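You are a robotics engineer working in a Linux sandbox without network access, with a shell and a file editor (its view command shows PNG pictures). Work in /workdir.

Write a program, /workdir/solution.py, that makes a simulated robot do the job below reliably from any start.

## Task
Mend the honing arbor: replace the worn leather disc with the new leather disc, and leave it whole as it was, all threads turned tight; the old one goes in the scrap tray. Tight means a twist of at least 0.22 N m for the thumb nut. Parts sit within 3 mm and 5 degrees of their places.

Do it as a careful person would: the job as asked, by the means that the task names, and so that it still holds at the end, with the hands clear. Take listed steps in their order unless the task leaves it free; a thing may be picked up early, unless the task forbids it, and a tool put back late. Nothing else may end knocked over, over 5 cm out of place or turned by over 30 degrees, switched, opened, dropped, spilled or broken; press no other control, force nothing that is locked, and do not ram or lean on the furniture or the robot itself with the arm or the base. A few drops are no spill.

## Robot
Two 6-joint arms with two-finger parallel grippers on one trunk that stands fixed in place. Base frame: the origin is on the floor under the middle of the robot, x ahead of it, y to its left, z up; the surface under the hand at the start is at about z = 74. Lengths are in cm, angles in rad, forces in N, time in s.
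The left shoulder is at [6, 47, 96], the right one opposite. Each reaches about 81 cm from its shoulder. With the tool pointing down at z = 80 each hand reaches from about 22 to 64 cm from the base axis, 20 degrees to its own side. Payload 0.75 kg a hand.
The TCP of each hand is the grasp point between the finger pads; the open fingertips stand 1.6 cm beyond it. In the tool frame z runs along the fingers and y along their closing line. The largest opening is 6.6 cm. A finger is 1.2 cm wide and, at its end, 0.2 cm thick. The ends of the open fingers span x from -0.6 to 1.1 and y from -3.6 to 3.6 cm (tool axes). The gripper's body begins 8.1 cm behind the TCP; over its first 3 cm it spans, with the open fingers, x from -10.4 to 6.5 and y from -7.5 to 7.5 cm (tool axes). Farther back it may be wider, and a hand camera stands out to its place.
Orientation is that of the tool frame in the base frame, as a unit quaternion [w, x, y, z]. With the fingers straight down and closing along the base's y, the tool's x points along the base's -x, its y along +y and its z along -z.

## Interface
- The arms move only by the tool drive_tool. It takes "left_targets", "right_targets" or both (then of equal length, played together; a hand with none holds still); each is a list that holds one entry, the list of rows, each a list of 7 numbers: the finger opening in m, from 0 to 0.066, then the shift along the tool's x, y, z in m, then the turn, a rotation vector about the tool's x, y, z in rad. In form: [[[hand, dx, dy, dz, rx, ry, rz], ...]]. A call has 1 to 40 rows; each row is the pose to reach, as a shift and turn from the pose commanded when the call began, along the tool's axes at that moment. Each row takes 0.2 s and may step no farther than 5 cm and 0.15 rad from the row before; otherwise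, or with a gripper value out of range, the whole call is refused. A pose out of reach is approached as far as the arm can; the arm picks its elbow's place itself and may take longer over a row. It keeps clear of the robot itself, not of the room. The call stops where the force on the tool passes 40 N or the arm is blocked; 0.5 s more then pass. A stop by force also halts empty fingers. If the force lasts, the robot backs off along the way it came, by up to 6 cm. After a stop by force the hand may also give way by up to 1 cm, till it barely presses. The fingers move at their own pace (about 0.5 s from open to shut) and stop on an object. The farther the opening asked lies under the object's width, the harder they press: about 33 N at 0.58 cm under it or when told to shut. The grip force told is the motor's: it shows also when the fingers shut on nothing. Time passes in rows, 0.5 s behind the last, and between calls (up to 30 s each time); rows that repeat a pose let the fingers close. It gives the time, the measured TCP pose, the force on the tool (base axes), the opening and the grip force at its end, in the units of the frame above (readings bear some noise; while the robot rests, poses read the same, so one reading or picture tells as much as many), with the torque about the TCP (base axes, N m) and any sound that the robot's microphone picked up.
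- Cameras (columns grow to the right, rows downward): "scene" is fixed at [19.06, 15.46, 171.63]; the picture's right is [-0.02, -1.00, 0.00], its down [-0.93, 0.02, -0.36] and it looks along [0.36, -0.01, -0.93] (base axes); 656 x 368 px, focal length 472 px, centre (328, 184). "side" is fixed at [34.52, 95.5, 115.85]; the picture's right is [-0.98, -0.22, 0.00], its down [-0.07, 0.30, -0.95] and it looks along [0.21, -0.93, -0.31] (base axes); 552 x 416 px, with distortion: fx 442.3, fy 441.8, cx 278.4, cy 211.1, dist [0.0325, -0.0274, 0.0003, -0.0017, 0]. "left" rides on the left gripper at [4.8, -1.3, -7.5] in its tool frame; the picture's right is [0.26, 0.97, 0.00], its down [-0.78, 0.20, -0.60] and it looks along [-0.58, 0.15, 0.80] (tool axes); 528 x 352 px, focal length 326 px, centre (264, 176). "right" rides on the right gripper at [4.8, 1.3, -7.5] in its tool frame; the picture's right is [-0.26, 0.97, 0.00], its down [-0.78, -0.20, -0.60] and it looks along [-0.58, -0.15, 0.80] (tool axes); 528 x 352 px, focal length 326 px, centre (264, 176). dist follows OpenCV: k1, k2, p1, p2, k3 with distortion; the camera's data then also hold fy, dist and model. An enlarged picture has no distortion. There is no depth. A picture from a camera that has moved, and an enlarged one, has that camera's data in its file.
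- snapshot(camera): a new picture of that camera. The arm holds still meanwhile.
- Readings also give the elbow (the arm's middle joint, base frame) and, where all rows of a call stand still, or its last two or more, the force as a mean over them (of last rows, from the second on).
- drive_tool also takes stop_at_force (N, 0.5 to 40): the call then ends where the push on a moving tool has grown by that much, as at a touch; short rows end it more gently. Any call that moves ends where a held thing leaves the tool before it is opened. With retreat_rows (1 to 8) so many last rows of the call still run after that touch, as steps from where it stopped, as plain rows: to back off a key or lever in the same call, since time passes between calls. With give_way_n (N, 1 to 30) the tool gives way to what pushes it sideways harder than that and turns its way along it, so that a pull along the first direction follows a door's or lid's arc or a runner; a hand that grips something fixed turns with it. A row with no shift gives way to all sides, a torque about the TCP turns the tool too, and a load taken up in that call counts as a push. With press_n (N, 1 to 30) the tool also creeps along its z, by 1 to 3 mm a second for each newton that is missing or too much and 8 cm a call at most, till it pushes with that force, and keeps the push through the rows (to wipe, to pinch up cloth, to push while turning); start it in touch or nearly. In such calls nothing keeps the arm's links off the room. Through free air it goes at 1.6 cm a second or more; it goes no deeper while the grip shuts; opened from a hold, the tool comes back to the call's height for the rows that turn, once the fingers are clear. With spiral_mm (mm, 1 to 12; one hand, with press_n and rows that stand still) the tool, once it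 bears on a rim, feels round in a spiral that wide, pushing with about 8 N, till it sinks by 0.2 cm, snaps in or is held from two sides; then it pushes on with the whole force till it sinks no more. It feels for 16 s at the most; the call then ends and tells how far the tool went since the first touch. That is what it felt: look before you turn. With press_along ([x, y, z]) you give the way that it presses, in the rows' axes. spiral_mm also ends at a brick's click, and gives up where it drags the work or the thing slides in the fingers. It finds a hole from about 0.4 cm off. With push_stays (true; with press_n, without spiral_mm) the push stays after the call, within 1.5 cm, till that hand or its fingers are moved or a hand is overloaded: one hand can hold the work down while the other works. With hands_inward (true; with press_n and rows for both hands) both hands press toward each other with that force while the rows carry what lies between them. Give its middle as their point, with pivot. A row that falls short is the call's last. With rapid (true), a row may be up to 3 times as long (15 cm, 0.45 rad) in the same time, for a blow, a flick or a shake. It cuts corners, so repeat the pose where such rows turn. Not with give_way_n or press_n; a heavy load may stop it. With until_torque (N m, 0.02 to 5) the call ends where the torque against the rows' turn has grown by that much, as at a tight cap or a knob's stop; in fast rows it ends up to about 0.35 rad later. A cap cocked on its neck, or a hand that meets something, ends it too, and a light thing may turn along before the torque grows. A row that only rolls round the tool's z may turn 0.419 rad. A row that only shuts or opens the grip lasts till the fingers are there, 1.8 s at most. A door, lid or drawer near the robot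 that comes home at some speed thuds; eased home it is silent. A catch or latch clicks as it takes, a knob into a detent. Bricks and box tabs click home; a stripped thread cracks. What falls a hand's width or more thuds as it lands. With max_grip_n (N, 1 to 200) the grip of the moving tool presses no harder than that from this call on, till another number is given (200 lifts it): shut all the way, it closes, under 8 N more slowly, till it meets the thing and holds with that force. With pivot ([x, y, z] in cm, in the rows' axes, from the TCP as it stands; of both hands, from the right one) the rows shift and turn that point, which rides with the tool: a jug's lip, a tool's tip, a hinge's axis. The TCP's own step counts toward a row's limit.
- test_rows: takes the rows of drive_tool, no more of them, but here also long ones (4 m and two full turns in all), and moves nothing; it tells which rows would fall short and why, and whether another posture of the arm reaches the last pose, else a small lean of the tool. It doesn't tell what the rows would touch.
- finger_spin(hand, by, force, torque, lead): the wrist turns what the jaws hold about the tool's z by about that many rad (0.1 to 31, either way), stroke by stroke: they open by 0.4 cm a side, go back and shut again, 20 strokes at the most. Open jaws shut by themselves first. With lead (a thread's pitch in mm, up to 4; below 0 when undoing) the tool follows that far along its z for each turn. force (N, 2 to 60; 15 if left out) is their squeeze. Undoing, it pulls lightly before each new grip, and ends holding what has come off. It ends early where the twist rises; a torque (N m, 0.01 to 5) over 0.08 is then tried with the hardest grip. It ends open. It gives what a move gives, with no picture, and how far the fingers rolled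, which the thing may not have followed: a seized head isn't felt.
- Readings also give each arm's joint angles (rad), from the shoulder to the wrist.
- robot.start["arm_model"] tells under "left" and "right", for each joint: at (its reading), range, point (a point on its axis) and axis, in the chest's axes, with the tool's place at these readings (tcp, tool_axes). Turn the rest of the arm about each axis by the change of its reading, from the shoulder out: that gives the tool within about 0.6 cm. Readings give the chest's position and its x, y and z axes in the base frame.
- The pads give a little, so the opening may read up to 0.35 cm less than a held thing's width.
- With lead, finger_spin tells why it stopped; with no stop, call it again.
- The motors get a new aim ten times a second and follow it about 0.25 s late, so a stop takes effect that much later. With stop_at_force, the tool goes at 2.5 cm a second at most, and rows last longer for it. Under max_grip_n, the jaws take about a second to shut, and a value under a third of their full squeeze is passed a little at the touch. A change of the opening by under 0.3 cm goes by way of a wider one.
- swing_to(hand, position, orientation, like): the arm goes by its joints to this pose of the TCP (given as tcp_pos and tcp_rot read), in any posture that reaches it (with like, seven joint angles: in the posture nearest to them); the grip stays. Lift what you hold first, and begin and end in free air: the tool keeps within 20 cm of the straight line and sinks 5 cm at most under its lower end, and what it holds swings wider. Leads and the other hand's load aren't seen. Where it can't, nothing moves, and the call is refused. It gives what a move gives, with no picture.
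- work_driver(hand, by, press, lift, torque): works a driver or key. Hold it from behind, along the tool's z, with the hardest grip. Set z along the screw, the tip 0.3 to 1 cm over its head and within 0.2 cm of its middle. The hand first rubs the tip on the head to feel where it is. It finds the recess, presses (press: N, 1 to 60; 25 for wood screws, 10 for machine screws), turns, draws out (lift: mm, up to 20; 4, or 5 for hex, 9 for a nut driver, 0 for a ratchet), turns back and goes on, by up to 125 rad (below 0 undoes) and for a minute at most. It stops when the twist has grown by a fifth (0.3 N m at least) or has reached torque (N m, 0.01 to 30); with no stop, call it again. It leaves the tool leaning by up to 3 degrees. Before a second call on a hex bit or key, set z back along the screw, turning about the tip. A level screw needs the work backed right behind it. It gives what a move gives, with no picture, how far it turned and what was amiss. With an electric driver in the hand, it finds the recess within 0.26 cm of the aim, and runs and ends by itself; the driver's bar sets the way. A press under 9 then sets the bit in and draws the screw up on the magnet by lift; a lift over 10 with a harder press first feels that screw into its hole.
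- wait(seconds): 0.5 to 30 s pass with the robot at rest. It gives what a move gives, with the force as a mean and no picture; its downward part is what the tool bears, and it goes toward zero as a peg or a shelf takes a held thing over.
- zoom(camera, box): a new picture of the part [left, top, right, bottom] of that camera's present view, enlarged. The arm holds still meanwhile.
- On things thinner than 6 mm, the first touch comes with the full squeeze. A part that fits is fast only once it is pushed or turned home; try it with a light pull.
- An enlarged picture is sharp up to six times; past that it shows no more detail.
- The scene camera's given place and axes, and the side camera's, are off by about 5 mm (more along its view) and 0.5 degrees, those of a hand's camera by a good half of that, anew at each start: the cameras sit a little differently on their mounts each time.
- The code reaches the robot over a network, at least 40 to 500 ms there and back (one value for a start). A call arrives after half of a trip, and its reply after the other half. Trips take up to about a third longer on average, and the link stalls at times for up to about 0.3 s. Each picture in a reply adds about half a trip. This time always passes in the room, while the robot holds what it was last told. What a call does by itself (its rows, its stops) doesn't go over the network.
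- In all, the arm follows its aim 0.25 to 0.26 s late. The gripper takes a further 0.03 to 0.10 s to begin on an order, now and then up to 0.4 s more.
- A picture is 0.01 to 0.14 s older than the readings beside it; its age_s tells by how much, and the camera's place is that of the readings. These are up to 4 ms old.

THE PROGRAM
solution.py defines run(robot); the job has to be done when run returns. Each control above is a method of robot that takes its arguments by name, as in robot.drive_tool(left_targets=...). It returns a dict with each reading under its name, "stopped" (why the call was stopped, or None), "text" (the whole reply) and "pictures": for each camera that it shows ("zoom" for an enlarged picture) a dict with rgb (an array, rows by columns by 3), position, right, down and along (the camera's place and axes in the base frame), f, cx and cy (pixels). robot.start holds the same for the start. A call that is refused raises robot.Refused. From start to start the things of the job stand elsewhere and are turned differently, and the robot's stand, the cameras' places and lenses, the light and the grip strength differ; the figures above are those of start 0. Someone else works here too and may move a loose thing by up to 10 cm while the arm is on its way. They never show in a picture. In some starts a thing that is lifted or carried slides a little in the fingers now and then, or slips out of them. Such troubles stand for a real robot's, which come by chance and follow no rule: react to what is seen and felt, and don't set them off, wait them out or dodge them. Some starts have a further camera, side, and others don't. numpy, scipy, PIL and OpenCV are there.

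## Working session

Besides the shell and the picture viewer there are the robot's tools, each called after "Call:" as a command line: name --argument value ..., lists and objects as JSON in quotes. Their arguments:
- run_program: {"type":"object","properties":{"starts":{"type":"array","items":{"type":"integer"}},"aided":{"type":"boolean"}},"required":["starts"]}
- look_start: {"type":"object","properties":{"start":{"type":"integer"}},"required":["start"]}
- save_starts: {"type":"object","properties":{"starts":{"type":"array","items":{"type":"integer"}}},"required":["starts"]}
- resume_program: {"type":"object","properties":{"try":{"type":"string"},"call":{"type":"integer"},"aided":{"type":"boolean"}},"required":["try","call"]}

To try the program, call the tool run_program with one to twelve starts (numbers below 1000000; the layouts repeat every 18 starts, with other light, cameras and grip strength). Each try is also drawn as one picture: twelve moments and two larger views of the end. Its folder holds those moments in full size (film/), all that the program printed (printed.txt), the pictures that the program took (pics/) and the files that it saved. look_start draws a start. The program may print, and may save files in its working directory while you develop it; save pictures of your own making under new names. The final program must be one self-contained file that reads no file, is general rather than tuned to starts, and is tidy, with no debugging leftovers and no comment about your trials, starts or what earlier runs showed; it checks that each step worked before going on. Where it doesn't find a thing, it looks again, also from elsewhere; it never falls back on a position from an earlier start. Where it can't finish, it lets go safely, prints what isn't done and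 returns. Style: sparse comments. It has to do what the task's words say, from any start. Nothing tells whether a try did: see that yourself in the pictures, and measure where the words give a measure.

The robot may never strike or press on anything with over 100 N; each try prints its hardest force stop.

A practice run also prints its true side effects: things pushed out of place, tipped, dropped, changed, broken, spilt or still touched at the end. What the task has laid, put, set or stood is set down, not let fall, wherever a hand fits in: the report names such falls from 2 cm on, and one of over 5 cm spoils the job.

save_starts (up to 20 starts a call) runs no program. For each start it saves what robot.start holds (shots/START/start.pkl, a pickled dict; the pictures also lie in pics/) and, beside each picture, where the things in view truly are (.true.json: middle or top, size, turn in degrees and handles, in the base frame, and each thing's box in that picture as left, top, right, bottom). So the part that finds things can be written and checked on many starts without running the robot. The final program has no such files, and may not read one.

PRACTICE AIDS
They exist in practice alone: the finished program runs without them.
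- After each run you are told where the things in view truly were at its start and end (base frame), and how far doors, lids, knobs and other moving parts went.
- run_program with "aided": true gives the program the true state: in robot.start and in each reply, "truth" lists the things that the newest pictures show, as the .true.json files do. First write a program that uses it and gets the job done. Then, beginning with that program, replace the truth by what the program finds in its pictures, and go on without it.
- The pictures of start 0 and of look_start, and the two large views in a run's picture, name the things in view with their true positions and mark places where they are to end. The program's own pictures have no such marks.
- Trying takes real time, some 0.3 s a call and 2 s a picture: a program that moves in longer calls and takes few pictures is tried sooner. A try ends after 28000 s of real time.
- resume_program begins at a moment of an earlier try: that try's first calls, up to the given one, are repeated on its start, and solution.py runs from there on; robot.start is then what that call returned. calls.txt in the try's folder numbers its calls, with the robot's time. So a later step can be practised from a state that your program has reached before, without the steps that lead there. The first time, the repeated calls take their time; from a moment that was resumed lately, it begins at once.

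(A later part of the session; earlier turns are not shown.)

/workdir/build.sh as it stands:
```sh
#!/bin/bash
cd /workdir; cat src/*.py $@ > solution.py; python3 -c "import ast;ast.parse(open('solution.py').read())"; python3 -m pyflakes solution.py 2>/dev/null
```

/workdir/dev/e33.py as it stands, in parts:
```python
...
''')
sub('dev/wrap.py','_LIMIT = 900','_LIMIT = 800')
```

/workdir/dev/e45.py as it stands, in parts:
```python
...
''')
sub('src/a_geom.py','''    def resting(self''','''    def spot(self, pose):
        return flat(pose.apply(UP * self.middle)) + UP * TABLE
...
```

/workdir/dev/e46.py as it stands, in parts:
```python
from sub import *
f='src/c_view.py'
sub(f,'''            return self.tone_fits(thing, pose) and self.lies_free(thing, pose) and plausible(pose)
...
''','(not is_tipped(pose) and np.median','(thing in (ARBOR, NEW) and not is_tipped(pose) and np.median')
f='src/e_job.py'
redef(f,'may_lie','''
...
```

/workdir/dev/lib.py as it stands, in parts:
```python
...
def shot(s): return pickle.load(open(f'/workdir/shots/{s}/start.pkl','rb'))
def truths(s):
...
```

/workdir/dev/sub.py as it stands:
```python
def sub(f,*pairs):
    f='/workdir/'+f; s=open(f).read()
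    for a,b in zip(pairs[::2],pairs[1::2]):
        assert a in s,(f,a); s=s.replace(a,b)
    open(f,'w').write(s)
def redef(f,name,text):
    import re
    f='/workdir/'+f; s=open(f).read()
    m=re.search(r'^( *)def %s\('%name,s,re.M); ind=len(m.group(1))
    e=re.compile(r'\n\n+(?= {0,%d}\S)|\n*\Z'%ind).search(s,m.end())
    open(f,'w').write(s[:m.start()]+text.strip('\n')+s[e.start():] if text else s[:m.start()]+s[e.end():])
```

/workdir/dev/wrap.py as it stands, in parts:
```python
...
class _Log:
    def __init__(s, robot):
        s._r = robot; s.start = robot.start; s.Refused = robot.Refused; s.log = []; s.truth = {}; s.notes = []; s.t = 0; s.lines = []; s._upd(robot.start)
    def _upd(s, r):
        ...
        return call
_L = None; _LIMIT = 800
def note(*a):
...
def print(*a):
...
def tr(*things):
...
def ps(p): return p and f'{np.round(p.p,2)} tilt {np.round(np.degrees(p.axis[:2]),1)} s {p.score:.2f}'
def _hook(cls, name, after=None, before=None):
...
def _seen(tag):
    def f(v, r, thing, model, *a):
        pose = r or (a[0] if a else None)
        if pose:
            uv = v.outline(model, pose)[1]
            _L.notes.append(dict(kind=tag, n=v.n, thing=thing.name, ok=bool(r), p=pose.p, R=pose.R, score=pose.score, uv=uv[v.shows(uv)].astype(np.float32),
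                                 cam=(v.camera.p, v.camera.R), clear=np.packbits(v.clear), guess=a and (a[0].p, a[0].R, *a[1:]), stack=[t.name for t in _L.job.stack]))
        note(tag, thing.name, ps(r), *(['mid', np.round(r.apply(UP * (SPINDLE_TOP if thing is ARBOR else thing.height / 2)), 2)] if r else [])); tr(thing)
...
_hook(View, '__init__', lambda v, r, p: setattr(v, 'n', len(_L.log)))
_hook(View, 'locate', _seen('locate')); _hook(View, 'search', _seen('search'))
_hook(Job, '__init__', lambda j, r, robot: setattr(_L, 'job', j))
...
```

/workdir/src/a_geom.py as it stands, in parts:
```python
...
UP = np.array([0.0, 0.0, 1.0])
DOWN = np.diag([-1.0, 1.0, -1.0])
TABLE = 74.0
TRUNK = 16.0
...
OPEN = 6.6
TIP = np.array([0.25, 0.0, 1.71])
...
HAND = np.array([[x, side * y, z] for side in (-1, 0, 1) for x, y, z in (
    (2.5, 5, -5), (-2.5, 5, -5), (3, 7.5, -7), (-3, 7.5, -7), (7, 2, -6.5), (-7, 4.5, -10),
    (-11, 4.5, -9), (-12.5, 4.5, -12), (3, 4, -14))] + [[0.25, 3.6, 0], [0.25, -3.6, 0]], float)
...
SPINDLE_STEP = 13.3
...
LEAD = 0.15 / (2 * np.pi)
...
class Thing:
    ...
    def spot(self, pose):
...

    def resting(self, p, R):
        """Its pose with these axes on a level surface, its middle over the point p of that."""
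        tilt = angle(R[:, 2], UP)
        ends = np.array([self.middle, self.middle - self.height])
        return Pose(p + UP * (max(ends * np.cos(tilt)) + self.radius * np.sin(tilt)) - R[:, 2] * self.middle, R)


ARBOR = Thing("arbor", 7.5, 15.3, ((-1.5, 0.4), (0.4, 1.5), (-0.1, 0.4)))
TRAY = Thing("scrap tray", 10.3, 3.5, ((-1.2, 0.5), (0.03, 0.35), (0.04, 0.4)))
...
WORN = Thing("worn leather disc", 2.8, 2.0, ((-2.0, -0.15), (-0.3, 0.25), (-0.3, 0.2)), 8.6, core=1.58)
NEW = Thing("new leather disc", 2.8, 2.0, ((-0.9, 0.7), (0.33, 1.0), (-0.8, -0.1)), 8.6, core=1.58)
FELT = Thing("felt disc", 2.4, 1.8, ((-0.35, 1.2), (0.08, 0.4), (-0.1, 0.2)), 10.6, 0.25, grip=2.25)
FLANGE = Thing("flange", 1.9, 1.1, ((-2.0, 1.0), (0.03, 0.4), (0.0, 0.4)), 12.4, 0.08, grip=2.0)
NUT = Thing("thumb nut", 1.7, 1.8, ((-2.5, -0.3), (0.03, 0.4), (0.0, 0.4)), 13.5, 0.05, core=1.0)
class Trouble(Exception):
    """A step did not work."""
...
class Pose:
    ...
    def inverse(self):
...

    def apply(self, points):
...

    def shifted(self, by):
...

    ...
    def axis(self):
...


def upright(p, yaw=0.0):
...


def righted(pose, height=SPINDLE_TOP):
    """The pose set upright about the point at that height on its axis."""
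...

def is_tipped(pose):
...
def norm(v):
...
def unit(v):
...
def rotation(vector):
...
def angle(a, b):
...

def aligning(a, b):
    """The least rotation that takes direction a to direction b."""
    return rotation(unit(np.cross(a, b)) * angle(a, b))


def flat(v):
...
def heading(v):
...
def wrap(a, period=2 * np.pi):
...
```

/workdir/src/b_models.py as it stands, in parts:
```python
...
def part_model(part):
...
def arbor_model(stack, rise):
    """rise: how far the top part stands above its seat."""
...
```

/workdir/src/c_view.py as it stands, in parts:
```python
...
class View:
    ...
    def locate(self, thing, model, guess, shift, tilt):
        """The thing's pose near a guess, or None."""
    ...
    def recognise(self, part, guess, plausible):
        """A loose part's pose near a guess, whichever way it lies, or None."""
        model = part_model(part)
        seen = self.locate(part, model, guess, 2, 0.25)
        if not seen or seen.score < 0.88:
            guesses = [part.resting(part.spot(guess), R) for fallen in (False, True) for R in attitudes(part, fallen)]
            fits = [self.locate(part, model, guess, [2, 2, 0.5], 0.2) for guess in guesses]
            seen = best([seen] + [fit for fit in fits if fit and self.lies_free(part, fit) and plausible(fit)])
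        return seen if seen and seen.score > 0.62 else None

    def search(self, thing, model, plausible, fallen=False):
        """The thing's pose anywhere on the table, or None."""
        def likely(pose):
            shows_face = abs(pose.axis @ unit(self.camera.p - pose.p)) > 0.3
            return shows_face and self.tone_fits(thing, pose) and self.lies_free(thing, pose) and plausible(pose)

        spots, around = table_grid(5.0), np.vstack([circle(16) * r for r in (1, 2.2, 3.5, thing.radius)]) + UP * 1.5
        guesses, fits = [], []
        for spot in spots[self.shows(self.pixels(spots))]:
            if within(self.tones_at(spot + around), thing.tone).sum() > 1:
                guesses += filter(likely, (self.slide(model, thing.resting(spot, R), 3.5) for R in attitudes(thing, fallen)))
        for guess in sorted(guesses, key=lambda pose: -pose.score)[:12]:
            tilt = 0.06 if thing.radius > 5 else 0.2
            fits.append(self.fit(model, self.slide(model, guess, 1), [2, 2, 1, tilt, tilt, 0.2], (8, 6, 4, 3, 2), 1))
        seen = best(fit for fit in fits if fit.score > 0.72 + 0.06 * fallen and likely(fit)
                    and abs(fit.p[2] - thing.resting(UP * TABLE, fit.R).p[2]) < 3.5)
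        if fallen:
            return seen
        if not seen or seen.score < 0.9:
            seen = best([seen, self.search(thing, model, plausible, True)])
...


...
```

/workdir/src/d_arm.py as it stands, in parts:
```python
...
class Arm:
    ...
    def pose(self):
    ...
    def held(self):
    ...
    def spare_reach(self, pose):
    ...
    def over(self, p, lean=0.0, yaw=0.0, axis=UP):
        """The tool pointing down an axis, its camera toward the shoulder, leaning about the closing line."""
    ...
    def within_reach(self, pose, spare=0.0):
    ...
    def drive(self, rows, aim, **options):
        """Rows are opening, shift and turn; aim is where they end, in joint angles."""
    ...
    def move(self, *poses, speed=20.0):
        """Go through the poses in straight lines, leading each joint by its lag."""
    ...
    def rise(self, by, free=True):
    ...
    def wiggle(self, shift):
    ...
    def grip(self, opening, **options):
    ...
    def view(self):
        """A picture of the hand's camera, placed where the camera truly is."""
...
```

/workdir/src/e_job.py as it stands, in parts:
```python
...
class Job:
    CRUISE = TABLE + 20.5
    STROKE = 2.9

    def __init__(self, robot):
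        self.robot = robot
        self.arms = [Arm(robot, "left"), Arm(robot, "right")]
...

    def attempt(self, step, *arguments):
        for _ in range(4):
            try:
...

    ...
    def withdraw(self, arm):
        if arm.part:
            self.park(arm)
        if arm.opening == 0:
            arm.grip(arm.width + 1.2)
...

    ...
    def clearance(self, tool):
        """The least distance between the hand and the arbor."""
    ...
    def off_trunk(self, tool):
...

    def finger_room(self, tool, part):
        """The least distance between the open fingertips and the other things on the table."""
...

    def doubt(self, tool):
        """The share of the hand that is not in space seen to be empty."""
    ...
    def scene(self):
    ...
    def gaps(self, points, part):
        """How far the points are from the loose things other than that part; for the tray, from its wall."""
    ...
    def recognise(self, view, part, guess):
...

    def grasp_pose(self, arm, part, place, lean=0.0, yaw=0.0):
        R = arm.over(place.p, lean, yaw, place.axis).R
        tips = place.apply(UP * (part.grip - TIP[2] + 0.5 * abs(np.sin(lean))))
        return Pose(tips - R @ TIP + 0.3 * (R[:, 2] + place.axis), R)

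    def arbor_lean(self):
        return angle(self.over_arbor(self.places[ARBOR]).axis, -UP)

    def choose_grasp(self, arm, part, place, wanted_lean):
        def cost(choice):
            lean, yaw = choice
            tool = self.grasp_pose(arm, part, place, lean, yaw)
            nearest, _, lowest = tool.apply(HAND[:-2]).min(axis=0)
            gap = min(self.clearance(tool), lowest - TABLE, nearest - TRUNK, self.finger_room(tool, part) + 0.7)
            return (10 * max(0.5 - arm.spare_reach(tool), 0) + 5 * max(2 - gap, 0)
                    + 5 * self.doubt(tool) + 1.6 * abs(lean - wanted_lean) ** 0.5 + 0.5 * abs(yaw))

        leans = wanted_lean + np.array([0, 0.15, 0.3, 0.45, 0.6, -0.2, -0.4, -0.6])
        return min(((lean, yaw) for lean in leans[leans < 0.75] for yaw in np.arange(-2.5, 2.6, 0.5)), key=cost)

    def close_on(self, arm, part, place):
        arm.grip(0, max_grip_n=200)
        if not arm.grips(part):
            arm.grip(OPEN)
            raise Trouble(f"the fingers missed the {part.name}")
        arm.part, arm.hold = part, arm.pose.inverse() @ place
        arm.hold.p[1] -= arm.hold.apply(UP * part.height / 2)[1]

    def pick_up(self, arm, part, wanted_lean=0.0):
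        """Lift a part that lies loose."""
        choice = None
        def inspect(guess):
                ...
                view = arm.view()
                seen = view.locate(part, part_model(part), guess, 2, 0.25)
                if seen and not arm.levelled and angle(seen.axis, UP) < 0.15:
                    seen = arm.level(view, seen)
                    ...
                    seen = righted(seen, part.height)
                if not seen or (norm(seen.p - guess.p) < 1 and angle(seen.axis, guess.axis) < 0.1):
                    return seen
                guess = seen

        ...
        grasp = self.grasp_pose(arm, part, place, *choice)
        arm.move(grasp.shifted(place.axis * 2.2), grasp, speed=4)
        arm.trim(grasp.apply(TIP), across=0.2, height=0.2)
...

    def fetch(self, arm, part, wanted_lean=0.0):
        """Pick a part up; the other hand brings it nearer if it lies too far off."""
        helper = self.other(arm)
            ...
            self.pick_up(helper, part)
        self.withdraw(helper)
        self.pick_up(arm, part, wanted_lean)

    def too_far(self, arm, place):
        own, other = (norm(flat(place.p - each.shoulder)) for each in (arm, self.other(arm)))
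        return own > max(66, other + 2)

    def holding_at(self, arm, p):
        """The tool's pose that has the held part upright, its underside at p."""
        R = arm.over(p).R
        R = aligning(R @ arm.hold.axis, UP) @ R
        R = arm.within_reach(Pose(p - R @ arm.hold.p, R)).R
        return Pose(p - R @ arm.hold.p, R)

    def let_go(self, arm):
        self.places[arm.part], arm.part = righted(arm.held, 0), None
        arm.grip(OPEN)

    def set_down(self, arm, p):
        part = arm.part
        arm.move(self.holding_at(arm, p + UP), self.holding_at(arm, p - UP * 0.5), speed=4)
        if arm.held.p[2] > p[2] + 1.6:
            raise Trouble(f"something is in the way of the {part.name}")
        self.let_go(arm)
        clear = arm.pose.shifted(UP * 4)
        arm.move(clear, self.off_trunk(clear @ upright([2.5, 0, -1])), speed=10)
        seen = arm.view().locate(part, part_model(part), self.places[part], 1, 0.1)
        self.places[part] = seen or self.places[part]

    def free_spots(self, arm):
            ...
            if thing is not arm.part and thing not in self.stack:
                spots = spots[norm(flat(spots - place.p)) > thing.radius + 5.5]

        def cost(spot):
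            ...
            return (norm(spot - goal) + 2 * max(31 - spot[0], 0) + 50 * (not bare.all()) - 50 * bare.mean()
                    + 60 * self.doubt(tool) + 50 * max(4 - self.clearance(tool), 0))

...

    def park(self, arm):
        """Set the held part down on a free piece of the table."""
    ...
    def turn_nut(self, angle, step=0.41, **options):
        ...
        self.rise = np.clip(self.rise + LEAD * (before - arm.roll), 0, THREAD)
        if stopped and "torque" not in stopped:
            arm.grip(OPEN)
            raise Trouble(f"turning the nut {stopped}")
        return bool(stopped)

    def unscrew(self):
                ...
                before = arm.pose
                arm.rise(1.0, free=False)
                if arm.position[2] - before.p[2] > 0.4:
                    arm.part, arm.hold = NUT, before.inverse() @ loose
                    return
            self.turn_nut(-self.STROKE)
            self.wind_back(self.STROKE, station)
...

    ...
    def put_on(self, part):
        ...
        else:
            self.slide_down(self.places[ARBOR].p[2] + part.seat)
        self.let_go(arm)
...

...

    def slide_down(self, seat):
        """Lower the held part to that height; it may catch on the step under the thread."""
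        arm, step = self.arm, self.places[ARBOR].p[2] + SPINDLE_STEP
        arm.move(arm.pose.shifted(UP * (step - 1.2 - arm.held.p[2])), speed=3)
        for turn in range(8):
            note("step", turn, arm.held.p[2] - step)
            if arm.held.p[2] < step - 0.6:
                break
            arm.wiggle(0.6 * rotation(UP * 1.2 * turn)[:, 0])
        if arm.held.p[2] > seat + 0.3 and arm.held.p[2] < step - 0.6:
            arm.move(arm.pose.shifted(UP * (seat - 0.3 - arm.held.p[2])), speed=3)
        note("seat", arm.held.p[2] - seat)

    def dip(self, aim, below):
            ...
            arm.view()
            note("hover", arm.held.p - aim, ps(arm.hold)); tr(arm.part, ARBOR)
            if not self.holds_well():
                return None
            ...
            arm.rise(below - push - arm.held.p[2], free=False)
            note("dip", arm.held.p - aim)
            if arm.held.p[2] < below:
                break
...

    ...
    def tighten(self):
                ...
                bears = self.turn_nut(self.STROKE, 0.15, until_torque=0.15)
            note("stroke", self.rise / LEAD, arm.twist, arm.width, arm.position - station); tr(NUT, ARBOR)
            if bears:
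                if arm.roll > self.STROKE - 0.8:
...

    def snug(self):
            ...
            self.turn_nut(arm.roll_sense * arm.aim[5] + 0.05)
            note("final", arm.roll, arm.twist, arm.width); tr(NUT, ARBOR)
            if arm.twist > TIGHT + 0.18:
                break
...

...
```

```bash
cd /workdir/dev && cat > e47.py <<'E'
from sub import *
J='src/e_job.py'
redef(J,'slide_down','''
    def slide_down(self, seat):
        """Lower the held part to that height; it may catch on the step under the thread."""
        arm, step = self.arm, self.places[ARBOR].p[2] + SPINDLE_STEP
        for turn in range(6):
            arm.move(arm.pose.shifted(UP * (step - 1.2 - arm.held.p[2])), speed=3)
            if arm.held.p[2] < step - 0.5:
                break
            arm.wiggle(0.6 * rotation(UP * 1.2 * turn)[:, 0])
        if seat + 0.3 < arm.held.p[2] < step - 0.5:
            arm.move(arm.pose.shifted(UP * (seat - 0.3 - arm.held.p[2])), speed=3)
''')
sub(J,'''        if stopped and "torque" not in stopped:
            arm.grip(OPEN)''','''        if stopped and "torque" not in stopped:
            if arm.width < 0.5:
                arm.move(arm.pose.shifted(UP * 3), speed=4)
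            arm.grip(OPEN)''',
'''                arm.rise(1.0, free=False)
                if arm.position[2] - before.p[2] > 0.4:
                    arm.part, arm.hold = NUT, before.inverse() @ loose
                    return
''','''                for pull in (1.0, 0.7):
                    arm.rise(pull, free=False)
                    if arm.position[2] - before.p[2] > 0.5:
                        arm.part, arm.hold = NUT, before.inverse() @ loose
                        return
''',
'''    def attempt(self, step, *arguments):
        for _ in range(4):''','''    def attempt(self, step, *arguments):
        for _ in range(6):''',
'''            note("hover", arm.held.p - aim, ps(arm.hold)); tr(arm.part, ARBOR)
''','',
'''            note("dip", arm.held.p - aim)
''','',
'''            note("stroke", self.rise / LEAD, arm.twist, arm.width, arm.position - station); tr(NUT, ARBOR)
''','',
'''            note("final", arm.roll, arm.twist, arm.width); tr(NUT, ARBOR)
''','',
'''    STROKE = 2.9
''','''    STROKE = 2.9
    MOST_LEAN = 0.7
''')
redef(J,'finger_room','''
    def room(self, tool, part):
        """The least distance between the hand's low points and the other things on the table."""
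        points = tool.apply(HAND)
        return self.gaps(points[points[:, 2] < TABLE + 5], part)
''')
redef(J,'grasp_pose','''
    def grasp_pose(self, arm, part, place, lean=0.0, yaw=0.0):
        if is_tipped(place):
            R = arm.over(place.p, lean, yaw).R
            pinch = place.apply(UP * part.middle) + UP * 0.5 * place.axis[2] ** 2
            return Pose(pinch - R @ (TIP - 0.6 * UP), R)
        R = arm.over(place.p, lean, yaw, place.axis).R
        tips = place.apply(UP * (part.grip - TIP[2] + 0.5 * abs(np.sin(lean))))
        return Pose(tips - R @ TIP + 0.3 * (R[:, 2] + place.axis), R)
''')
redef(J,'choose_grasp','''
    def choose_grasp(self, arm, part, place, wanted_lean):
        """The hand's lean and yaw. A tipped part is gripped at a lean, so that leaning back rights it."""
        def cost(choice):
            lean, yaw = choice
            tool = self.grasp_pose(arm, part, place, lean, yaw)
            nearest, _, lowest = tool.apply(HAND[:-2]).min(axis=0)
            gap = min(self.clearance(tool), lowest - TABLE, nearest - TRUNK, self.room(tool, part) + 0.7)
            if is_tipped(place):
                amiss = 6 * angle(part.facing(place, -tool.axis).axis, -tool.axis)
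            else:
                amiss = 1.6 * abs(lean - wanted_lean) ** 0.5
            return (10 * max(0.5 - arm.spare_reach(tool), 0) + 5 * max(2 - gap, 0)
                    + 5 * self.doubt(tool) + amiss + 0.5 * abs(yaw))

        leans, yaws = wanted_lean + np.array([0, 0.15, 0.3, 0.45, 0.6, -0.2, -0.4, -0.6]), np.arange(-2.5, 2.6, 0.5)
        if is_tipped(place):
            leans = self.MOST_LEAN * np.array([1, 0.8, 0.5, 0, -0.5, -0.8, -1])
        if is_tipped(place) and place.axis[2] > -0.9:
            yaws = wrap(heading(place.axis) - heading(place.p - arm.shoulder) + np.array([0, np.pi]))
        return min(((lean, yaw) for lean in leans[leans < 0.75] for yaw in yaws[np.abs(yaws) < 2.6]), key=cost)
''')
sub(J,'''        arm.part, arm.hold = part, arm.pose.inverse() @ place
''','''        arm.part, arm.hold = part, part.facing(arm.pose.inverse() @ place, -UP)
''',
'''                seen = view.locate(part, part_model(part), guess, 2, 0.25)
''','''                seen = self.recognise(view, part, guess)
''',
'''                if not seen or (norm(seen.p - guess.p) < 1 and angle(seen.axis, guess.axis) < 0.1):
''','''                if not seen or (norm(part.spot(seen) - part.spot(guess)) < 1
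                                and angle(part.facing(seen, guess.axis).axis, guess.axis) < 0.1):
''',
'''        arm.move(grasp.shifted(place.axis * 2.2), grasp, speed=4)''','''        arm.move(grasp.shifted(2.2 * (-grasp.axis if is_tipped(place) else place.axis)), grasp, speed=4)''',
'''        self.withdraw(helper)
        self.pick_up(arm, part, wanted_lean)
''','''        self.withdraw(helper)
        for _ in range(5):
            self.pick_up(arm, part, wanted_lean)
            if not is_tipped(self.places[part]):
                return
            self.park(arm)
        raise Trouble(f"the {part.name} does not come to lie flat")
''',
'''        """Pick a part up; the other hand brings it nearer if it lies too far off."""''',
'''        """Pick a part up. First the other hand brings it nearer if it lies too far off, and it is righted if tipped."""''',
'''            self.park(arm)
            self.pick_up(arm, part, self.arbor_lean())''','''            self.park(arm)
            self.fetch(arm, part, self.arbor_lean())''',
'''                    + 60 * self.doubt(tool) + 50 * max(4 - self.clearance(tool), 0))''',
'''                    + 60 * self.doubt(tool) + 50 * max(4 - self.clearance(tool), 2 - self.room(tool, arm.part), 0)
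                    + 50 * angle((tool @ arm.hold).axis, UP))''',
'''spots = spots[norm(flat(spots - place.p)) > thing.radius + 5.5]''','''spots = spots[norm(spots - thing.spot(place)) > thing.radius + 5.5]''')
redef(J,'holding_at','''
    def holding_at(self, arm, p):
        """The tool's pose that has the held part resting at p, as upright as the hand can hold it."""
        R = arm.over(p).R
        R = aligning(R @ arm.hold.axis, UP, self.MOST_LEAN) @ R
        R = arm.within_reach(Pose(p - R @ arm.hold.p, R)).R
        return arm.part.resting(p, R @ arm.hold.R) @ arm.hold.inverse()
''')
redef(J,'let_go','''
    def let_go(self, arm):
        self.places[arm.part], arm.part = arm.held if is_tipped(arm.held) else righted(arm.held, 0), None
        arm.grip(OPEN)
''')
redef(J,'set_down','''
    def set_down(self, arm, p):
        part, down = arm.part, self.holding_at(arm, p)
        arm.move(down.shifted(UP), down.shifted(UP * -0.5), speed=4)
        if arm.position[2] > down.p[2] + 1.6:
            raise Trouble(f"something is in the way of the {part.name}")
        self.let_go(arm)
        clear = arm.pose.shifted(UP * 4)
        arm.move(clear, self.off_trunk(clear @ upright([2.5, 0, -1])), speed=10)
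        self.places[part] = self.recognise(arm.view(), part, self.places[part]) or self.places[part]
''')
G='src/a_geom.py'
sub(G,'''def aligning(a, b):
    """The least rotation that takes direction a to direction b."""
    return rotation(unit(np.cross(a, b)) * angle(a, b))''','''def aligning(a, b, most=np.pi):
    """The least rotation that takes direction a toward direction b."""
    return rotation(unit(np.cross(a, b)) * min(angle(a, b), most))''',
'''    def resting(self, p, R):''','''    def facing(self, pose, way):
        """All parts but the nut have like faces; this takes the one toward that way as the top."""
        if self is NUT or pose.axis @ way > 0:
            return pose
        return Pose(pose.apply(UP * self.height), pose.R @ DOWN, pose.score)

    def resting(self, p, R):''')
E
python3 e47.py && cd .. && ./build.sh && grep -n "note(\|tr(" src/*.py; cat dev/ev.py dev/t33.py
```

```text
from show import *
import lib
NM={'arbor':'arbor foot','new leather disc':'leather disc'}
def cases(runs,name,limit=99):
    for run in runs:
        P,log=pics(run); done=set()
        for n in notes(run):
            if n['thing']==name and n['kind']=='locate' and n['n'] not in done and len(done)<limit:
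                t=[t for t in log[n['n']-1][2].get('truth',[]) if t['name']==NM.get(name,name) and 'centre' in t]
                if t: done.add(n['n']); yield run,n,view_of(P,n),t[0]
def radial(v,pose,rings):
    "mean offset (cm, outward +) of picture edges from each model piece"
    out=[]
    eye=pose.inverse().apply(v.camera.p)
    for pts,tg in rings(eye):
        _,uv,nr=v.outline(lambda e:(pts,tg),pose); s=v.shows(uv)
        if s.sum()<4: out.append(np.nan); continue
        g,c=v.nearest_edges(uv[s],nr[s],4)
        o=v.pixels(pose.apply(pts[s]+0.01*unit(flat(pts[s]))))-uv[s]
        d=np.sum((g-uv[s])*nr[s],1)/np.sum(o*nr[s],1)*0.01
        out.append(np.median(d[c>0.3]) if (c>0.3).sum()>3 else np.nan)
    return np.array(out)
from looks import *
ims=[]
for run,k,n,v,t in looks(R15):
    part=THINGS[n['thing']]; model=part_model(part); c=flat(np.array(t['centre']))+UP*TABLE; t0=time.process_time()
    fits=[]
    for R in attitudes(part):
        for turn in (np.arange(3)*LOBE/3 if part is NUT else [0]):
            g=part.resting(c,R@rotation(UP*turn)); fits.append(v.fit(model,v.slide(model,g,3),[2,2,1,.2,.2,.2]))
    b=best(fits); ok=best(f for f in fits if v.tone_fits(part,f)); up=best(f for f in fits if not is_tipped(f)); tp=best(f for f in fits if is_tipped(f))
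    tilt=lambda p:round(np.degrees(angle(p.axis,UP)))
    if 60<t['tilt']<120 or part is NUT or tp.score>up.score-.15:
        print(run[9:],n['n'],part.name[:5],t['tilt'],f'up {up.score:.2f} {v.tone_fits(part,up):d} tip {tp.score:.2f} {v.tone_fits(part,tp):d}',tilt(tp),b.apply(UP*part.height/2)-t['centre'],[np.median(v.tones_at(p),0) for p,_ in colours(part,b)])
        ims.append(overlay(v,[v.outline(model,b)[1]],1.5,220,f"{run[9:]}:{n['n']} t{tilt(b)} {b.score:.2f}"))
mont(ims,'m.png',8,1)
```

```bash
cd /workdir/dev && cat > e48.py <<'E'
from sub import *
sub('src/c_view.py','''        return seen if seen and seen.score > 0.62 else None''','''        return part.facing(seen, UP) if seen and seen.score > 0.62 else None''',
'fit.score > 0.72 + 0.06 * fallen','fit.score > (0.72 if thing.radius > 5 else 0.76 + 0.02 * fallen)')
sub('dev/wrap.py','''        pose = r or (a[0] if a else None)
''','''        if tag == 'search':
            if len(a) > 1: return
            a = ()
        if tag == 'recognise': model, a = part_model(thing), (model,)
        elif _L.quiet: return
        pose = r or (a[0] if a else None)
''',
"_hook(View, 'locate', _seen('locate'));","""def _quiet(on):
    def f(*a, **k): _L.quiet = on
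    return f
_hook(View, 'recognise', _quiet(False), _quiet(True)); _hook(View, 'recognise', _seen('recognise'))
_hook(Job, 'dip', lambda j, r, aim, below: (note('dip', r is not None and r - aim, 'aim', aim - j.places[ARBOR].p, 'hold', j.arm.hold.p), tr(j.arm.part, ARBOR)))
_hook(Job, 'slide_down', lambda j, r, seat: note('seat', j.arm.held.p[2] - seat))
_hook(Arm, 'wiggle', lambda s, r, shift: note('  wiggle', s.held.p))
_hook(Job, 'turn_nut', lambda j, r, *a, **k: note('  turn', r, j.arm.roll, 'rise', j.rise, 'twist', j.arm.twist, 'w', j.arm.width))
_hook(Job, 'is_on_spindle', lambda j, r, part: note('on_spindle', part.name, r, j.rise))
_hook(View, 'locate', _seen('locate'));""",
's.t = 0; s.lines','s.t = 0; s.quiet = False; s.lines','_LIMIT = 800','_LIMIT = 1600')
E
python3 e48.py; cat > x2.py <<'E'

_LIMIT = 2000
def _lose(job, arm, goal):
    rng = job.rng; part = arm.part
    arm.move(arm.pose.shifted(UP * (job.CRUISE - arm.position[2]))); p0 = arm.position
    if part is not NUT and job.mode[part] == 'edge':
        yaw = rng.uniform(-0.9, 0.9); p = flat(goal) + [5, 0, 0]
        arm.move(arm.over(p + UP * job.CRUISE), arm.over(p + UP * job.CRUISE, 1.25, yaw), arm.over(p + UP * (TABLE + 7.5), 1.25, yaw))
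        arm.grip(OPEN); job.robot.wait(seconds=1); arm.move(arm.pose.shifted(UP * 12), arm.over(p + UP * job.CRUISE))
    else:
        p = p0 + (flat(goal) + UP * job.CRUISE - p0) * rng.uniform(0.35, 0.9)
        R = rotation(flat(rng.normal(size=3)) * rng.choice([0.05, 0.25])) @ arm.over(p).R
        a = Pose(p - unit(p - p0) * 5, R); arm.move(a)
        s = R.T @ unit(p - p0) * 3 * rng.uniform(0.3, 1.0)
        arm.drive([[0 if i < 1 else OPEN, *(s * min(i + 1, 3)), 0, 0, 0] for i in range(6)], arm.aim); arm.astray = True
        job.robot.wait(seconds=1)
    arm.grip(0); job.scene(); note('DROP', part.name, job.mode[part], p); tr(part)
    raise Trouble('injected drop')
_travel = Job.travel
def _trav(job, arm, pose):
    if not hasattr(job, 'rng'):
        job.rng = np.random.default_rng(int(abs(job.robot.start['left_wrist_force'][0] * 1000 + job.robot.start['left_tcp_pos'][0] * 100)))
        job.mode = dict(zip((FLANGE, FELT, WORN), job.rng.permutation(['edge', 'edge', 'high']))); job.mode[NUT] = 'high'
        job.left = {NUT: 2, FLANGE: 1, FELT: 1, WORN: 1}
    if job.left.get(arm.part) and arm.hold.axis[2] > -0.9: job.left[arm.part] = 0
    if job.left.get(arm.part):
        job.left[arm.part] -= 1
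        _lose(job, arm, pose.p + [0, 0.1, 0])
    _travel(job, arm, pose)
Job.travel = _trav
E
cat > t10.py <<'E'
from lib import *
class R: pass
for s in range(18):
    st=shot(s); T=truths(s); r=R(); r.start=st; r.snapshot=lambda camera:st; out=[]; t0=time.time()
    for cam in ('left','right','scene'):
        v=Arm(r,cam).view() if cam!='scene' else View(st['pictures'][cam])
        for th,m,n in ((ARBOR,arbor_model([WORN,FELT,FLANGE,NUT],0),'arbor foot'),(NEW,part_model(NEW),'leather disc'),(TRAY,tray_model,'scrap tray')):
            f=v.search(th,m,lambda p:p.axis[2]>.93)
            out.append('    -    ' if f is None else f"{norm((f.p-T[n]['centre'])[:2]) if n in T else -1:4.1f}/{f.score:.2f}")
        out.append('|')
    print('%2d'%s,*out,round(time.time()-t0))
E
python3 t10.py; cd ..; ./build.sh dev/wrap.py dev/x2.py
```

```text
 0     -      1.5/1.00     -     |     -         -      3.0/0.99 |  0.6/0.87     -      0.2/0.79 | 7
 1  2.3/0.90     -         -     |     -         -      0.8/0.91 |  0.1/0.92  0.7/1.00  0.2/1.00 | 6
 2     -         -         -     |     -         -      0.7/0.99 |  0.9/0.87  1.2/1.00  0.5/0.79 | 6
 3     -      1.5/0.99     -     |     -         -      0.6/0.93 |  0.4/0.89     -         -     | 7
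 4  1.1/0.76  2.0/0.97     -     |     -         -      0.5/0.97 |  1.0/0.93  1.1/0.79  1.0/0.92 | 7
 5     -         -         -     |     -         -      1.3/0.90 |  0.6/0.90  1.0/0.88  0.5/0.90 | 6
 6  1.4/0.85     -         -     |     -         -      0.9/1.00 |  0.4/0.86  0.7/0.99  0.5/0.95 | 7
 7     -      2.8/1.00     -     |     -         -      2.8/0.82 |  0.5/0.92  0.5/1.00  0.6/0.92 | 6
 8     -      2.8/1.00     -     |     -         -      0.5/0.88 |  0.7/0.91  0.9/0.99  0.5/0.99 | 7
 9     -         -         -     |     -         -     -1.0/0.98 |  0.4/0.91  0.3/1.00 -1.0/0.95 | 6
10     -      1.1/0.99     -     |     -         -      1.8/0.95 |  1.0/0.85  1.3/1.00  0.5/0.94 | 6
11  1.1/0.93  1.9/1.00     -     |     -         -      1.0/0.91 |  1.4/0.90  1.1/0.99  2.1/0.86 | 7
12     -         -         -     |     -         -      3.0/0.92 |  0.2/0.92  0.3/0.99  0.3/0.91 | 7
13     -      2.6/0.98     -     |     -         -      1.9/0.93 |  1.0/0.92  1.1/0.98  1.3/0.98 | 6
14  1.3/0.90     -         -     |     -         -      2.5/0.99 |  0.9/0.90  1.2/0.85  1.1/0.82 | 6
15     -      0.8/0.99     -     |     -         -      1.9/0.89 |  0.9/0.95  1.2/0.99  0.5/0.94 | 5
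16     -      1.6/0.98     -     |     -         -      0.3/1.00 |  0.8/0.94  0.9/1.00  0.9/0.99 | 5
17  0.3/0.84  0.5/1.00     -     |     -         -      3.6/0.90 |  0.4/0.93  1.6/1.00  0.5/0.92 | 5
```

Call:
run_program --starts '[0,1,2,7,8,10,11,16]' --aided true

```text
start 0: the program ran to its end; ended at 495 s after 215 calls; force stops 0; side effects: none; picture: runs/016_start0/film.png
truly, at the start (base frame, cm): arbor foot middle [48.2, 21.4, 81.5], turned -91.0 degrees; reeded disc middle [48.2, 21.4, 80.1], turned -91.0 degrees; brass spacer middle [48.2, 21.4, 81.8], turned -91.0 degrees; leather disc middle [44.0, 42.8, 75.6], turned 67.0 degrees; felt disc middle [48.2, 21.4, 85.5], turned -91.0 degrees; flange middle [48.2, 21.4, 86.9], turned -91.0 degrees; thumb nut middle [48.2, 21.4, 88.4], turned -91.0 degrees; worn leather disc middle [48.2, 21.4, 83.6], turned -91.0 degrees; scrap tray top [49.1, -1.3, 74.4], turned -104.0 degrees; scrap tray middle [49.1, -1.3, 75.7], turned -104.0 degrees
truly, at the end (base frame, cm): arbor foot middle [48.3, 21.4, 81.5], turned -91.0 degrees; reeded disc middle [48.3, 21.4, 80.1], turned -91.0 degrees; brass spacer middle [48.3, 21.4, 81.8], turned -91.0 degrees; leather disc middle [44.0, 42.8, 75.6], turned 67.0 degrees; felt disc middle [48.3, 21.4, 85.5], turned -91.0 degrees; flange middle [48.3, 21.4, 86.9], turned -91.0 degrees; thumb nut middle [24.9, 11.6, 74.9], turned 151.0 degrees; worn leather disc middle [48.3, 21.4, 83.6], turned -91.0 degrees; scrap tray top [49.1, -1.3, 74.4], turned -104.0 degrees; disc board middle [56.1, 45.5, 74.4], turned -83.0 degrees; orange t-shirt middle [54.1, 67.7, 78.3], its own corners (two of the hem, then the upper outer ends) [[55.0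, 58.3, 74.4], [52.4, 68.7, 74.2], [66.9, 59.7, 75.1], [47.5, 61.2, 74.1]], the middle of its top edge [57.4, 78.7, 74.4], 12% lying open
[60] Trouble: injected drop
[94] Trouble: the thumb nut is not to be found
[126] Trouble: the thumb nut is not to be found
[158] Trouble: the thumb nut is not to be found
[182] Trouble: the thumb nut is not to be found
[214] Trouble: the thumb nut is not to be found
[214] Not done: take off the thumb nut; take off the flange; take off the felt disc; take off the worn leather disc;
real 498 cpu 61 sim 494.8

start 1: the program ran to its end; ended at 738 s after 373 calls; force stops 1, the hardest at 40 N; side effects: none; picture: runs/016_start1/film.png
truly, at the start (base frame, cm): arbor foot middle [43.4, 12.3, 81.5], turned -61.0 degrees; reeded disc middle [43.4, 12.3, 80.1], turned -61.0 degrees; brass spacer middle [43.4, 12.3, 81.8], turned -61.0 degrees; leather disc middle [54.0, 40.4, 75.9], turned -35.0 degrees; felt disc middle [43.4, 12.3, 85.5], turned -61.0 degrees; flange middle [43.4, 12.3, 86.9], turned -61.0 degrees; thumb nut middle [43.4, 12.3, 88.4], turned -61.0 degrees; worn leather disc middle [43.4, 12.3, 83.6], turned -61.0 degrees; scrap tray top [49.9, -13.3, 74.4], turned -95.0 degrees; scrap tray middle [49.9, -13.3, 75.7], turned -95.0 degrees
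truly, at the end (base frame, cm): arbor foot middle [43.3, 12.2, 81.5], turned -63.0 degrees; reeded disc middle [43.3, 12.2, 80.1], turned -62.0 degrees; brass spacer middle [43.3, 12.2, 81.8], turned -63.0 degrees; leather disc middle [43.3, 12.2, 83.6], turned -71.0 degrees; felt disc middle [43.2, 12.2, 85.5], turned -59.0 degrees; flange middle [43.3, 12.2, 86.9], turned 4.0 degrees; thumb nut middle [43.3, 12.2, 88.4], turned -83.0 degrees; worn leather disc middle [49.8, -13.4, 75.4], turned -162.0 degrees; scrap tray top [49.9, -13.3, 74.4], turned -95.0 degrees; disc board middle [53.4, 38.4, 74.4], turned -87.0 degrees; orange t-shirt middle [49.1, 62.7, 78.3], its own corners (two of the hem, then the upper outer ends) [[50.0, 53.3, 74.4], [47.4, 63.7, 74.2], [61.9, 54.7, 75.1], [42.5, 56.2, 74.1]], the middle of its top edge [52.4, 73.7, 74.4], 12% lying open; scrap tray middle [49.9, -13.3, 75.7], turned -95.0 degrees
[58] Trouble: injected drop
[88] Trouble: injected drop
[97] Trouble: the left arm stopped in row 18 (left hand): the force on the tool passed its limit at 40 N (the readi
[137] Trouble: injected drop
[171] Trouble: a pose is out of the left arm's reach
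[195] Trouble: injected drop
real 815 cpu 32 sim 737.9

start 2: the program ran to its end; ended at 141 s after 74 calls; force stops 0; side effects: none; picture: runs/016_start2/film.png
truly, at the start (base frame, cm): arbor foot middle [44.7, 21.6, 81.5], turned -89.0 degrees; reeded disc middle [44.7, 21.6, 80.1], turned -89.0 degrees; brass spacer middle [44.7, 21.6, 81.8], turned -89.0 degrees; leather disc middle [59.1, 15.9, 75.0], turned 6.0 degrees; felt disc middle [44.7, 21.6, 85.5], turned -89.0 degrees; flange middle [44.7, 21.6, 86.9], turned -89.0 degrees; thumb nut middle [44.7, 21.6, 88.4], turned -89.0 degrees; worn leather disc middle [44.7, 21.6, 83.6], turned -89.0 degrees; scrap tray top [55.1, -3.4, 74.4], turned -121.0 degrees; scrap tray middle [55.1, -3.4, 75.7], turned -121.0 degrees; disc board middle [59.9, 42.0, 74.4], turned -84.0 degrees
truly, at the end (base frame, cm): arbor foot middle [44.5, 21.6, 81.5], turned -90.0 degrees; reeded disc middle [44.5, 21.6, 80.1], turned -90.0 degrees; brass spacer middle [44.5, 21.6, 81.8], turned -90.0 degrees; leather disc middle [59.1, 15.9, 75.0], turned 6.0 degrees; felt disc middle [44.5, 21.6, 85.5], turned -90.0 degrees; flange middle [44.5, 21.6, 86.9], turned -90.0 degrees; thumb nut middle [20.5, 13.7, 75.8], turned -72.0 degrees; worn leather disc middle [44.5, 21.6, 83.6], turned -90.0 degrees; scrap tray top [55.1, -3.4, 74.4], turned -121.0 degrees; disc board middle [59.9, 42.0, 74.4], turned -84.0 degrees; orange t-shirt middle [54.1, 67.7, 78.3], its own corners (two of the hem, then the upper outer ends) [[55.0, 58.3, 74.4], [52.4, 68.7, 74.2], [66.9, 59.7, 75.1], [47.5, 61.2, 74.1]], the middle of its top edge [57.4, 78.7, 74.4], 12% lying open
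[61] Trouble: injected drop
[65] Trouble: a pose is out of the left arm's reach
[67] Trouble: a pose is out of the left arm's reach
[69] Trouble: a pose is out of the left arm's reach
[71] Trouble: a pose is out of the left arm's reach
[73] Trouble: a pose is out of the left arm's reach
[73] Not done: take off the thumb nut; take off the flange; take off the felt disc; take off the worn leather disc;
real 191 cpu 10 sim 141.0

start 7: the program ran to its end; ended at 465 s after 239 calls; force stops 0; side effects: none; picture: runs/016_start7/film.png
truly, at the start (base frame, cm): arbor foot middle [42.7, 10.9, 81.5], turned -88.0 degrees; reeded disc middle [42.7, 10.9, 80.1], turned -88.0 degrees; brass spacer middle [42.7, 10.9, 81.8], turned -88.0 degrees; leather disc middle [62.4, 15.7, 75.0], turned 108.0 degrees; felt disc middle [42.7, 10.9, 85.5], turned -88.0 degrees; flange middle [42.7, 10.9, 86.9], turned -88.0 degrees; thumb nut middle [42.7, 10.9, 88.4], turned -88.0 degrees; worn leather disc middle [42.7, 10.9, 83.6], turned -88.0 degrees; scrap tray top [49.1, -13.6, 74.4], turned -88.0 degrees; scrap tray middle [49.1, -13.6, 75.7], turned -88.0 degrees; disc board middle [54.5, 38.6, 74.4], turned -74.0 degrees
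truly, at the end (base frame, cm): 
[60] Trouble: injected drop
[67] Trouble: a pose is out of the left arm's reach
[136] Trouble: injected drop
[147] Trouble: the left arm stopped in row 7 (left hand): the held thing left the tool; the commanded pose is now th
[179] Trouble: injected drop
[207] Trouble: a pose is out of the left arm's reach
[211] Trouble: a pose is out of the left arm's reach
[215] Trouble: a pose is out of the left arm's reach
[220] Trouble: something is in the way of the felt disc
[226] Trouble: something is in the way of the felt disc
[226] Not done: take off the felt disc; take off the worn leather disc; put on the new leather disc; put on the felt
[231] Trouble: something is in the way of the felt disc
[239] Trouble: a pose is out of the left arm's reach
[239] Trouble: a pose is out of the left arm's reach
[239] Trouble: a pose is out of the left arm's reach
[239] Trouble: a pose is out of the left arm's reach
[239] Trouble: a pose is out of the left arm's reach
real 485 cpu 33 sim 464.1

start 8: the program ran to its end; ended at 153 s after 77 calls; force stops 0; side effects: hone nut is still touched; picture: runs/016_start8/film.png
truly, at the start (base frame, cm): arbor foot middle [44.0, 14.7, 81.5], turned -91.0 degrees; reeded disc middle [44.0, 14.7, 80.1], turned -91.0 degrees; brass spacer middle [44.0, 14.7, 81.8], turned -91.0 degrees; leather disc middle [40.7, 31.6, 75.8], turned 48.0 degrees; felt disc middle [44.0, 14.7, 85.5], turned -91.0 degrees; flange middle [44.0, 14.7, 86.9], turned -91.0 degrees; thumb nut middle [44.0, 14.7, 88.4], turned -91.0 degrees; worn leather disc middle [44.0, 14.7, 83.6], turned -91.0 degrees; scrap tray top [50.9, -12.1, 74.4], turned -87.0 degrees; scrap tray middle [50.9, -12.1, 75.7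], turned -87.0 degrees
truly, at the end (base frame, cm): arbor foot middle [44.0, 14.7, 81.5], turned -91.0 degrees; reeded disc middle [44.0, 14.7, 80.1], turned -91.0 degrees; brass spacer middle [44.0, 14.7, 81.8], turned -91.0 degrees; leather disc middle [40.7, 31.6, 75.8], turned 48.0 degrees; felt disc middle [44.0, 14.7, 85.5], turned -91.0 degrees; flange middle [44.0, 14.7, 86.9], turned -91.0 degrees; thumb nut middle [32.9, 26.4, 77.9], turned 124.0 degrees; worn leather disc middle [44.0, 14.7, 83.6], turned -91.0 degrees; scrap tray top [50.9, -12.1, 74.4], turned -87.0 degrees; disc board middle [52.3, 36.2, 74.4], turned -89.0 degrees; orange t-shirt middle [49.1, 62.7, 78.3], its own corners (two of the hem, then the upper outer ends) [[50.0, 53.3, 74.4], [47.4, 63.7, 74.2], [61.9, 54.7, 75.1], [42.5, 56.2, 74.1]], the middle of its top edge [52.4, 73.7, 74.4], 12% lying open; scrap tray middle [50.9, -12.1, 75.7], turned -87.0 degrees
[57] Trouble: injected drop
[73] Trouble: a pose is out of the left arm's reach
[74] Trouble: a pose is out of the left arm's reach
[75] Trouble: a pose is out of the left arm's reach
[76] Trouble: a pose is out of the left arm's reach
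[77] Trouble: a pose is out of the left arm's reach
[77] Not done: take off the thumb nut; take off the flange; take off the felt disc; take off the worn leather disc;
[77] Trouble: a pose is out of the left arm's reach
[77] Trouble: a pose is out of the left arm's reach
[77] Trouble: a pose is out of the left arm's reach
[77] Trouble: a pose is out of the left arm's reach
[77] Trouble: a pose is out of the left arm's reach
[77] Trouble: a pose is out of the left arm's reach
real 210 cpu 21 sim 148.7

start 10: the program ran to its end; ended at 414 s after 192 calls; force stops 0; side effects: none; picture: runs/016_start10/film.png
truly, at the start (base frame, cm): arbor foot middle [46.8, 7.4, 81.5], turned -43.0 degrees; reeded disc middle [46.8, 7.4, 80.1], turned -43.0 degrees; brass spacer middle [46.8, 7.4, 81.8], turned -43.0 degrees; leather disc middle [51.5, 22.8, 75.0], turned -102.0 degrees; felt disc middle [46.8, 7.4, 85.5], turned -43.0 degrees; flange middle [46.8, 7.4, 86.9], turned -43.0 degrees; thumb nut middle [46.8, 7.4, 88.4], turned -43.0 degrees; worn leather disc middle [46.8, 7.4, 83.6], turned -43.0 degrees; scrap tray top [55.5, -13.5, 74.4], turned -95.0 degrees; scrap tray middle [55.5, -13.5, 75.7], turned -95.0 degrees; disc board middle [56.7, 37.3, 74.4], turned -80.0 degrees
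truly, at the end (base frame, cm): arbor foot middle [46.8, 7.4, 81.5], turned -43.0 degrees; reeded disc middle [46.8, 7.4, 80.1], turned -43.0 degrees; brass spacer middle [46.8, 7.4, 81.8], turned -43.0 degrees; leather disc middle [51.5, 22.8, 75.0], turned -102.0 degrees; felt disc middle [46.8, 7.4, 85.5], turned -43.0 degrees; flange middle [46.8, 7.4, 86.9], turned -43.0 degrees; thumb nut middle [20.2, 15.2, 74.9], turned 143.0 degrees; worn leather disc middle [46.8, 7.4, 83.6], turned -43.0 degrees; scrap tray top [55.5, -13.5, 74.4], turned -95.0 degrees; disc board middle [56.7, 37.3, 74.4], turned -80.0 degrees; orange t-shirt middle [54.1, 62.7, 78.3], its own corners (two of the hem, then the upper outer ends) [[55.0, 53.3, 74.4], [52.4, 63.7, 74.2], [66.9, 54.7, 75.1], [47.5, 56.2, 74.1]], the middle of its top edge [57.4, 73.7, 74.4], 12% lying open
[61] Trouble: injected drop
[87] Trouble: the thumb nut lies too far off for the left hand
[112] Trouble: the thumb nut is not to be found
[139] Trouble: the thumb nut is not to be found
[164] Trouble: the thumb nut is not to be found
[191] Trouble: the thumb nut is not to be found
[191] Not done: take off the thumb nut; take off the flange; take off the felt disc; take off the worn leather disc;
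real 438 cpu 47 sim 414.3

start 11: the program ran to its end; ended at 334 s after 156 calls; force stops 0; side effects: none; picture: runs/016_start11/film.png
truly, at the start (base frame, cm): arbor foot middle [57.1, 18.8, 81.5], turned -53.0 degrees; reeded disc middle [57.1, 18.8, 80.1], turned -53.0 degrees; brass spacer middle [57.1, 18.8, 81.8], turned -53.0 degrees; leather disc middle [42.2, 48.6, 75.9], turned 64.0 degrees; felt disc middle [57.1, 18.8, 85.5], turned -53.0 degrees; flange middle [57.1, 18.8, 86.9], turned -53.0 degrees; thumb nut middle [57.1, 18.8, 88.4], turned -53.0 degrees; worn leather disc middle [57.1, 18.8, 83.6], turned -53.0 degrees; scrap tray top [49.2, -2.5, 74.4], turned -92.0 degrees; scrap tray middle [49.2, -2.5, 75.7], turned -92.0 degrees; disc board middle [51.4, 46.6, 74.4], turned -90.0 degrees
truly, at the end (base frame, cm): arbor foot middle [57.1, 18.8, 81.5], turned -53.0 degrees; reeded disc middle [57.1, 18.8, 80.1], turned -53.0 degrees; brass spacer middle [57.1, 18.8, 81.8], turned -53.0 degrees; leather disc middle [42.2, 48.6, 75.9], turned 64.0 degrees; felt disc middle [57.1, 18.8, 85.5], turned -53.0 degrees; flange middle [57.1, 18.8, 86.9], turned -53.0 degrees; thumb nut middle [30.4, 16.6, 74.9], turned 83.0 degrees; worn leather disc middle [57.1, 18.8, 83.6], turned -53.0 degrees; scrap tray top [49.2, -2.5, 74.4], turned -92.0 degrees; disc board middle [51.4, 46.6, 74.4], turned -90.0 degrees
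[76] Trouble: injected drop
[84] Trouble: the thumb nut lies too far off for the left hand
[112] Trouble: injected drop
[130] Trouble: a pose is out of the left arm's reach
[140] Trouble: a pose is out of the left arm's reach
[155] Trouble: a pose is out of the left arm's reach
[155] Not done: take off the thumb nut; take off the flange; take off the felt disc; take off the worn leather disc;
real 374 cpu 40 sim 334.3

start 16: the program ran to its end; ended at 336 s after 186 calls; force stops 0; side effects: none; picture: runs/016_start16/film.png
truly, at the start (base frame, cm): arbor foot middle [44.5, 7.2, 81.5], turned -61.0 degrees; reeded disc middle [44.5, 7.2, 80.1], turned -61.0 degrees; brass spacer middle [44.5, 7.2, 81.8], turned -61.0 degrees; leather disc middle [41.3, 35.6, 75.8], turned -160.0 degrees; felt disc middle [44.5, 7.2, 85.5], turned -61.0 degrees; flange middle [44.5, 7.2, 86.9], turned -61.0 degrees; thumb nut middle [44.5, 7.2, 88.4], turned -61.0 degrees; worn leather disc middle [44.5, 7.2, 83.6], turned -61.0 degrees; scrap tray top [50.9, -13.6, 74.4], turned -90.0 degrees; scrap tray middle [50.9, -13.6, 75.7], turned -90.0 degrees; disc board middle [52.3, 39.2, 74.4], turned -85.0 degrees
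truly, at the end (base frame, cm): arbor foot middle [44.5, 7.2, 81.5], turned -61.0 degrees; reeded disc middle [44.5, 7.2, 80.1], turned -61.0 degrees; brass spacer middle [44.5, 7.2, 81.8], turned -61.0 degrees; leather disc middle [41.3, 35.6, 75.8], turned -160.0 degrees; felt disc middle [44.5, 7.2, 85.5], turned -61.0 degrees; flange middle [44.5, 7.2, 86.9], turned -61.0 degrees; thumb nut middle [24.2, 34.8, 74.9], turned -31.0 degrees; worn leather disc middle [44.5, 7.2, 83.6], turned -61.0 degrees; scrap tray top [50.9, -13.6, 74.4], turned -90.0 degrees; disc board middle [52.3, 39.2, 74.4], turned -85.0 degrees; orange t-shirt middle [49.1, 62.7, 78.3], its own corners (two of the hem, then the upper outer ends) [[50.0, 53.3, 74.4], [47.4, 63.7, 74.2], [61.9, 54.7, 75.1], [42.5, 56.2, 74.1]], the middle of its top edge [52.4, 73.7, 74.4], 12% lying open; scrap tray middle [50.9, -13.6, 75.7], turned -90.0 degrees
[58] Trouble: injected drop
[85] Trouble: the thumb nut is not to be found
[110] Trouble: the thumb nut is not to be found
[135] Trouble: the thumb nut is not to be found
[160] Trouble: the thumb nut is not to be found
[185] Trouble: the thumb nut is not to be found
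[185] Not done: take off the thumb nut; take off the flange; take off the felt disc; take off the worn leather disc;
real 385 cpu 49 sim 336.2
```

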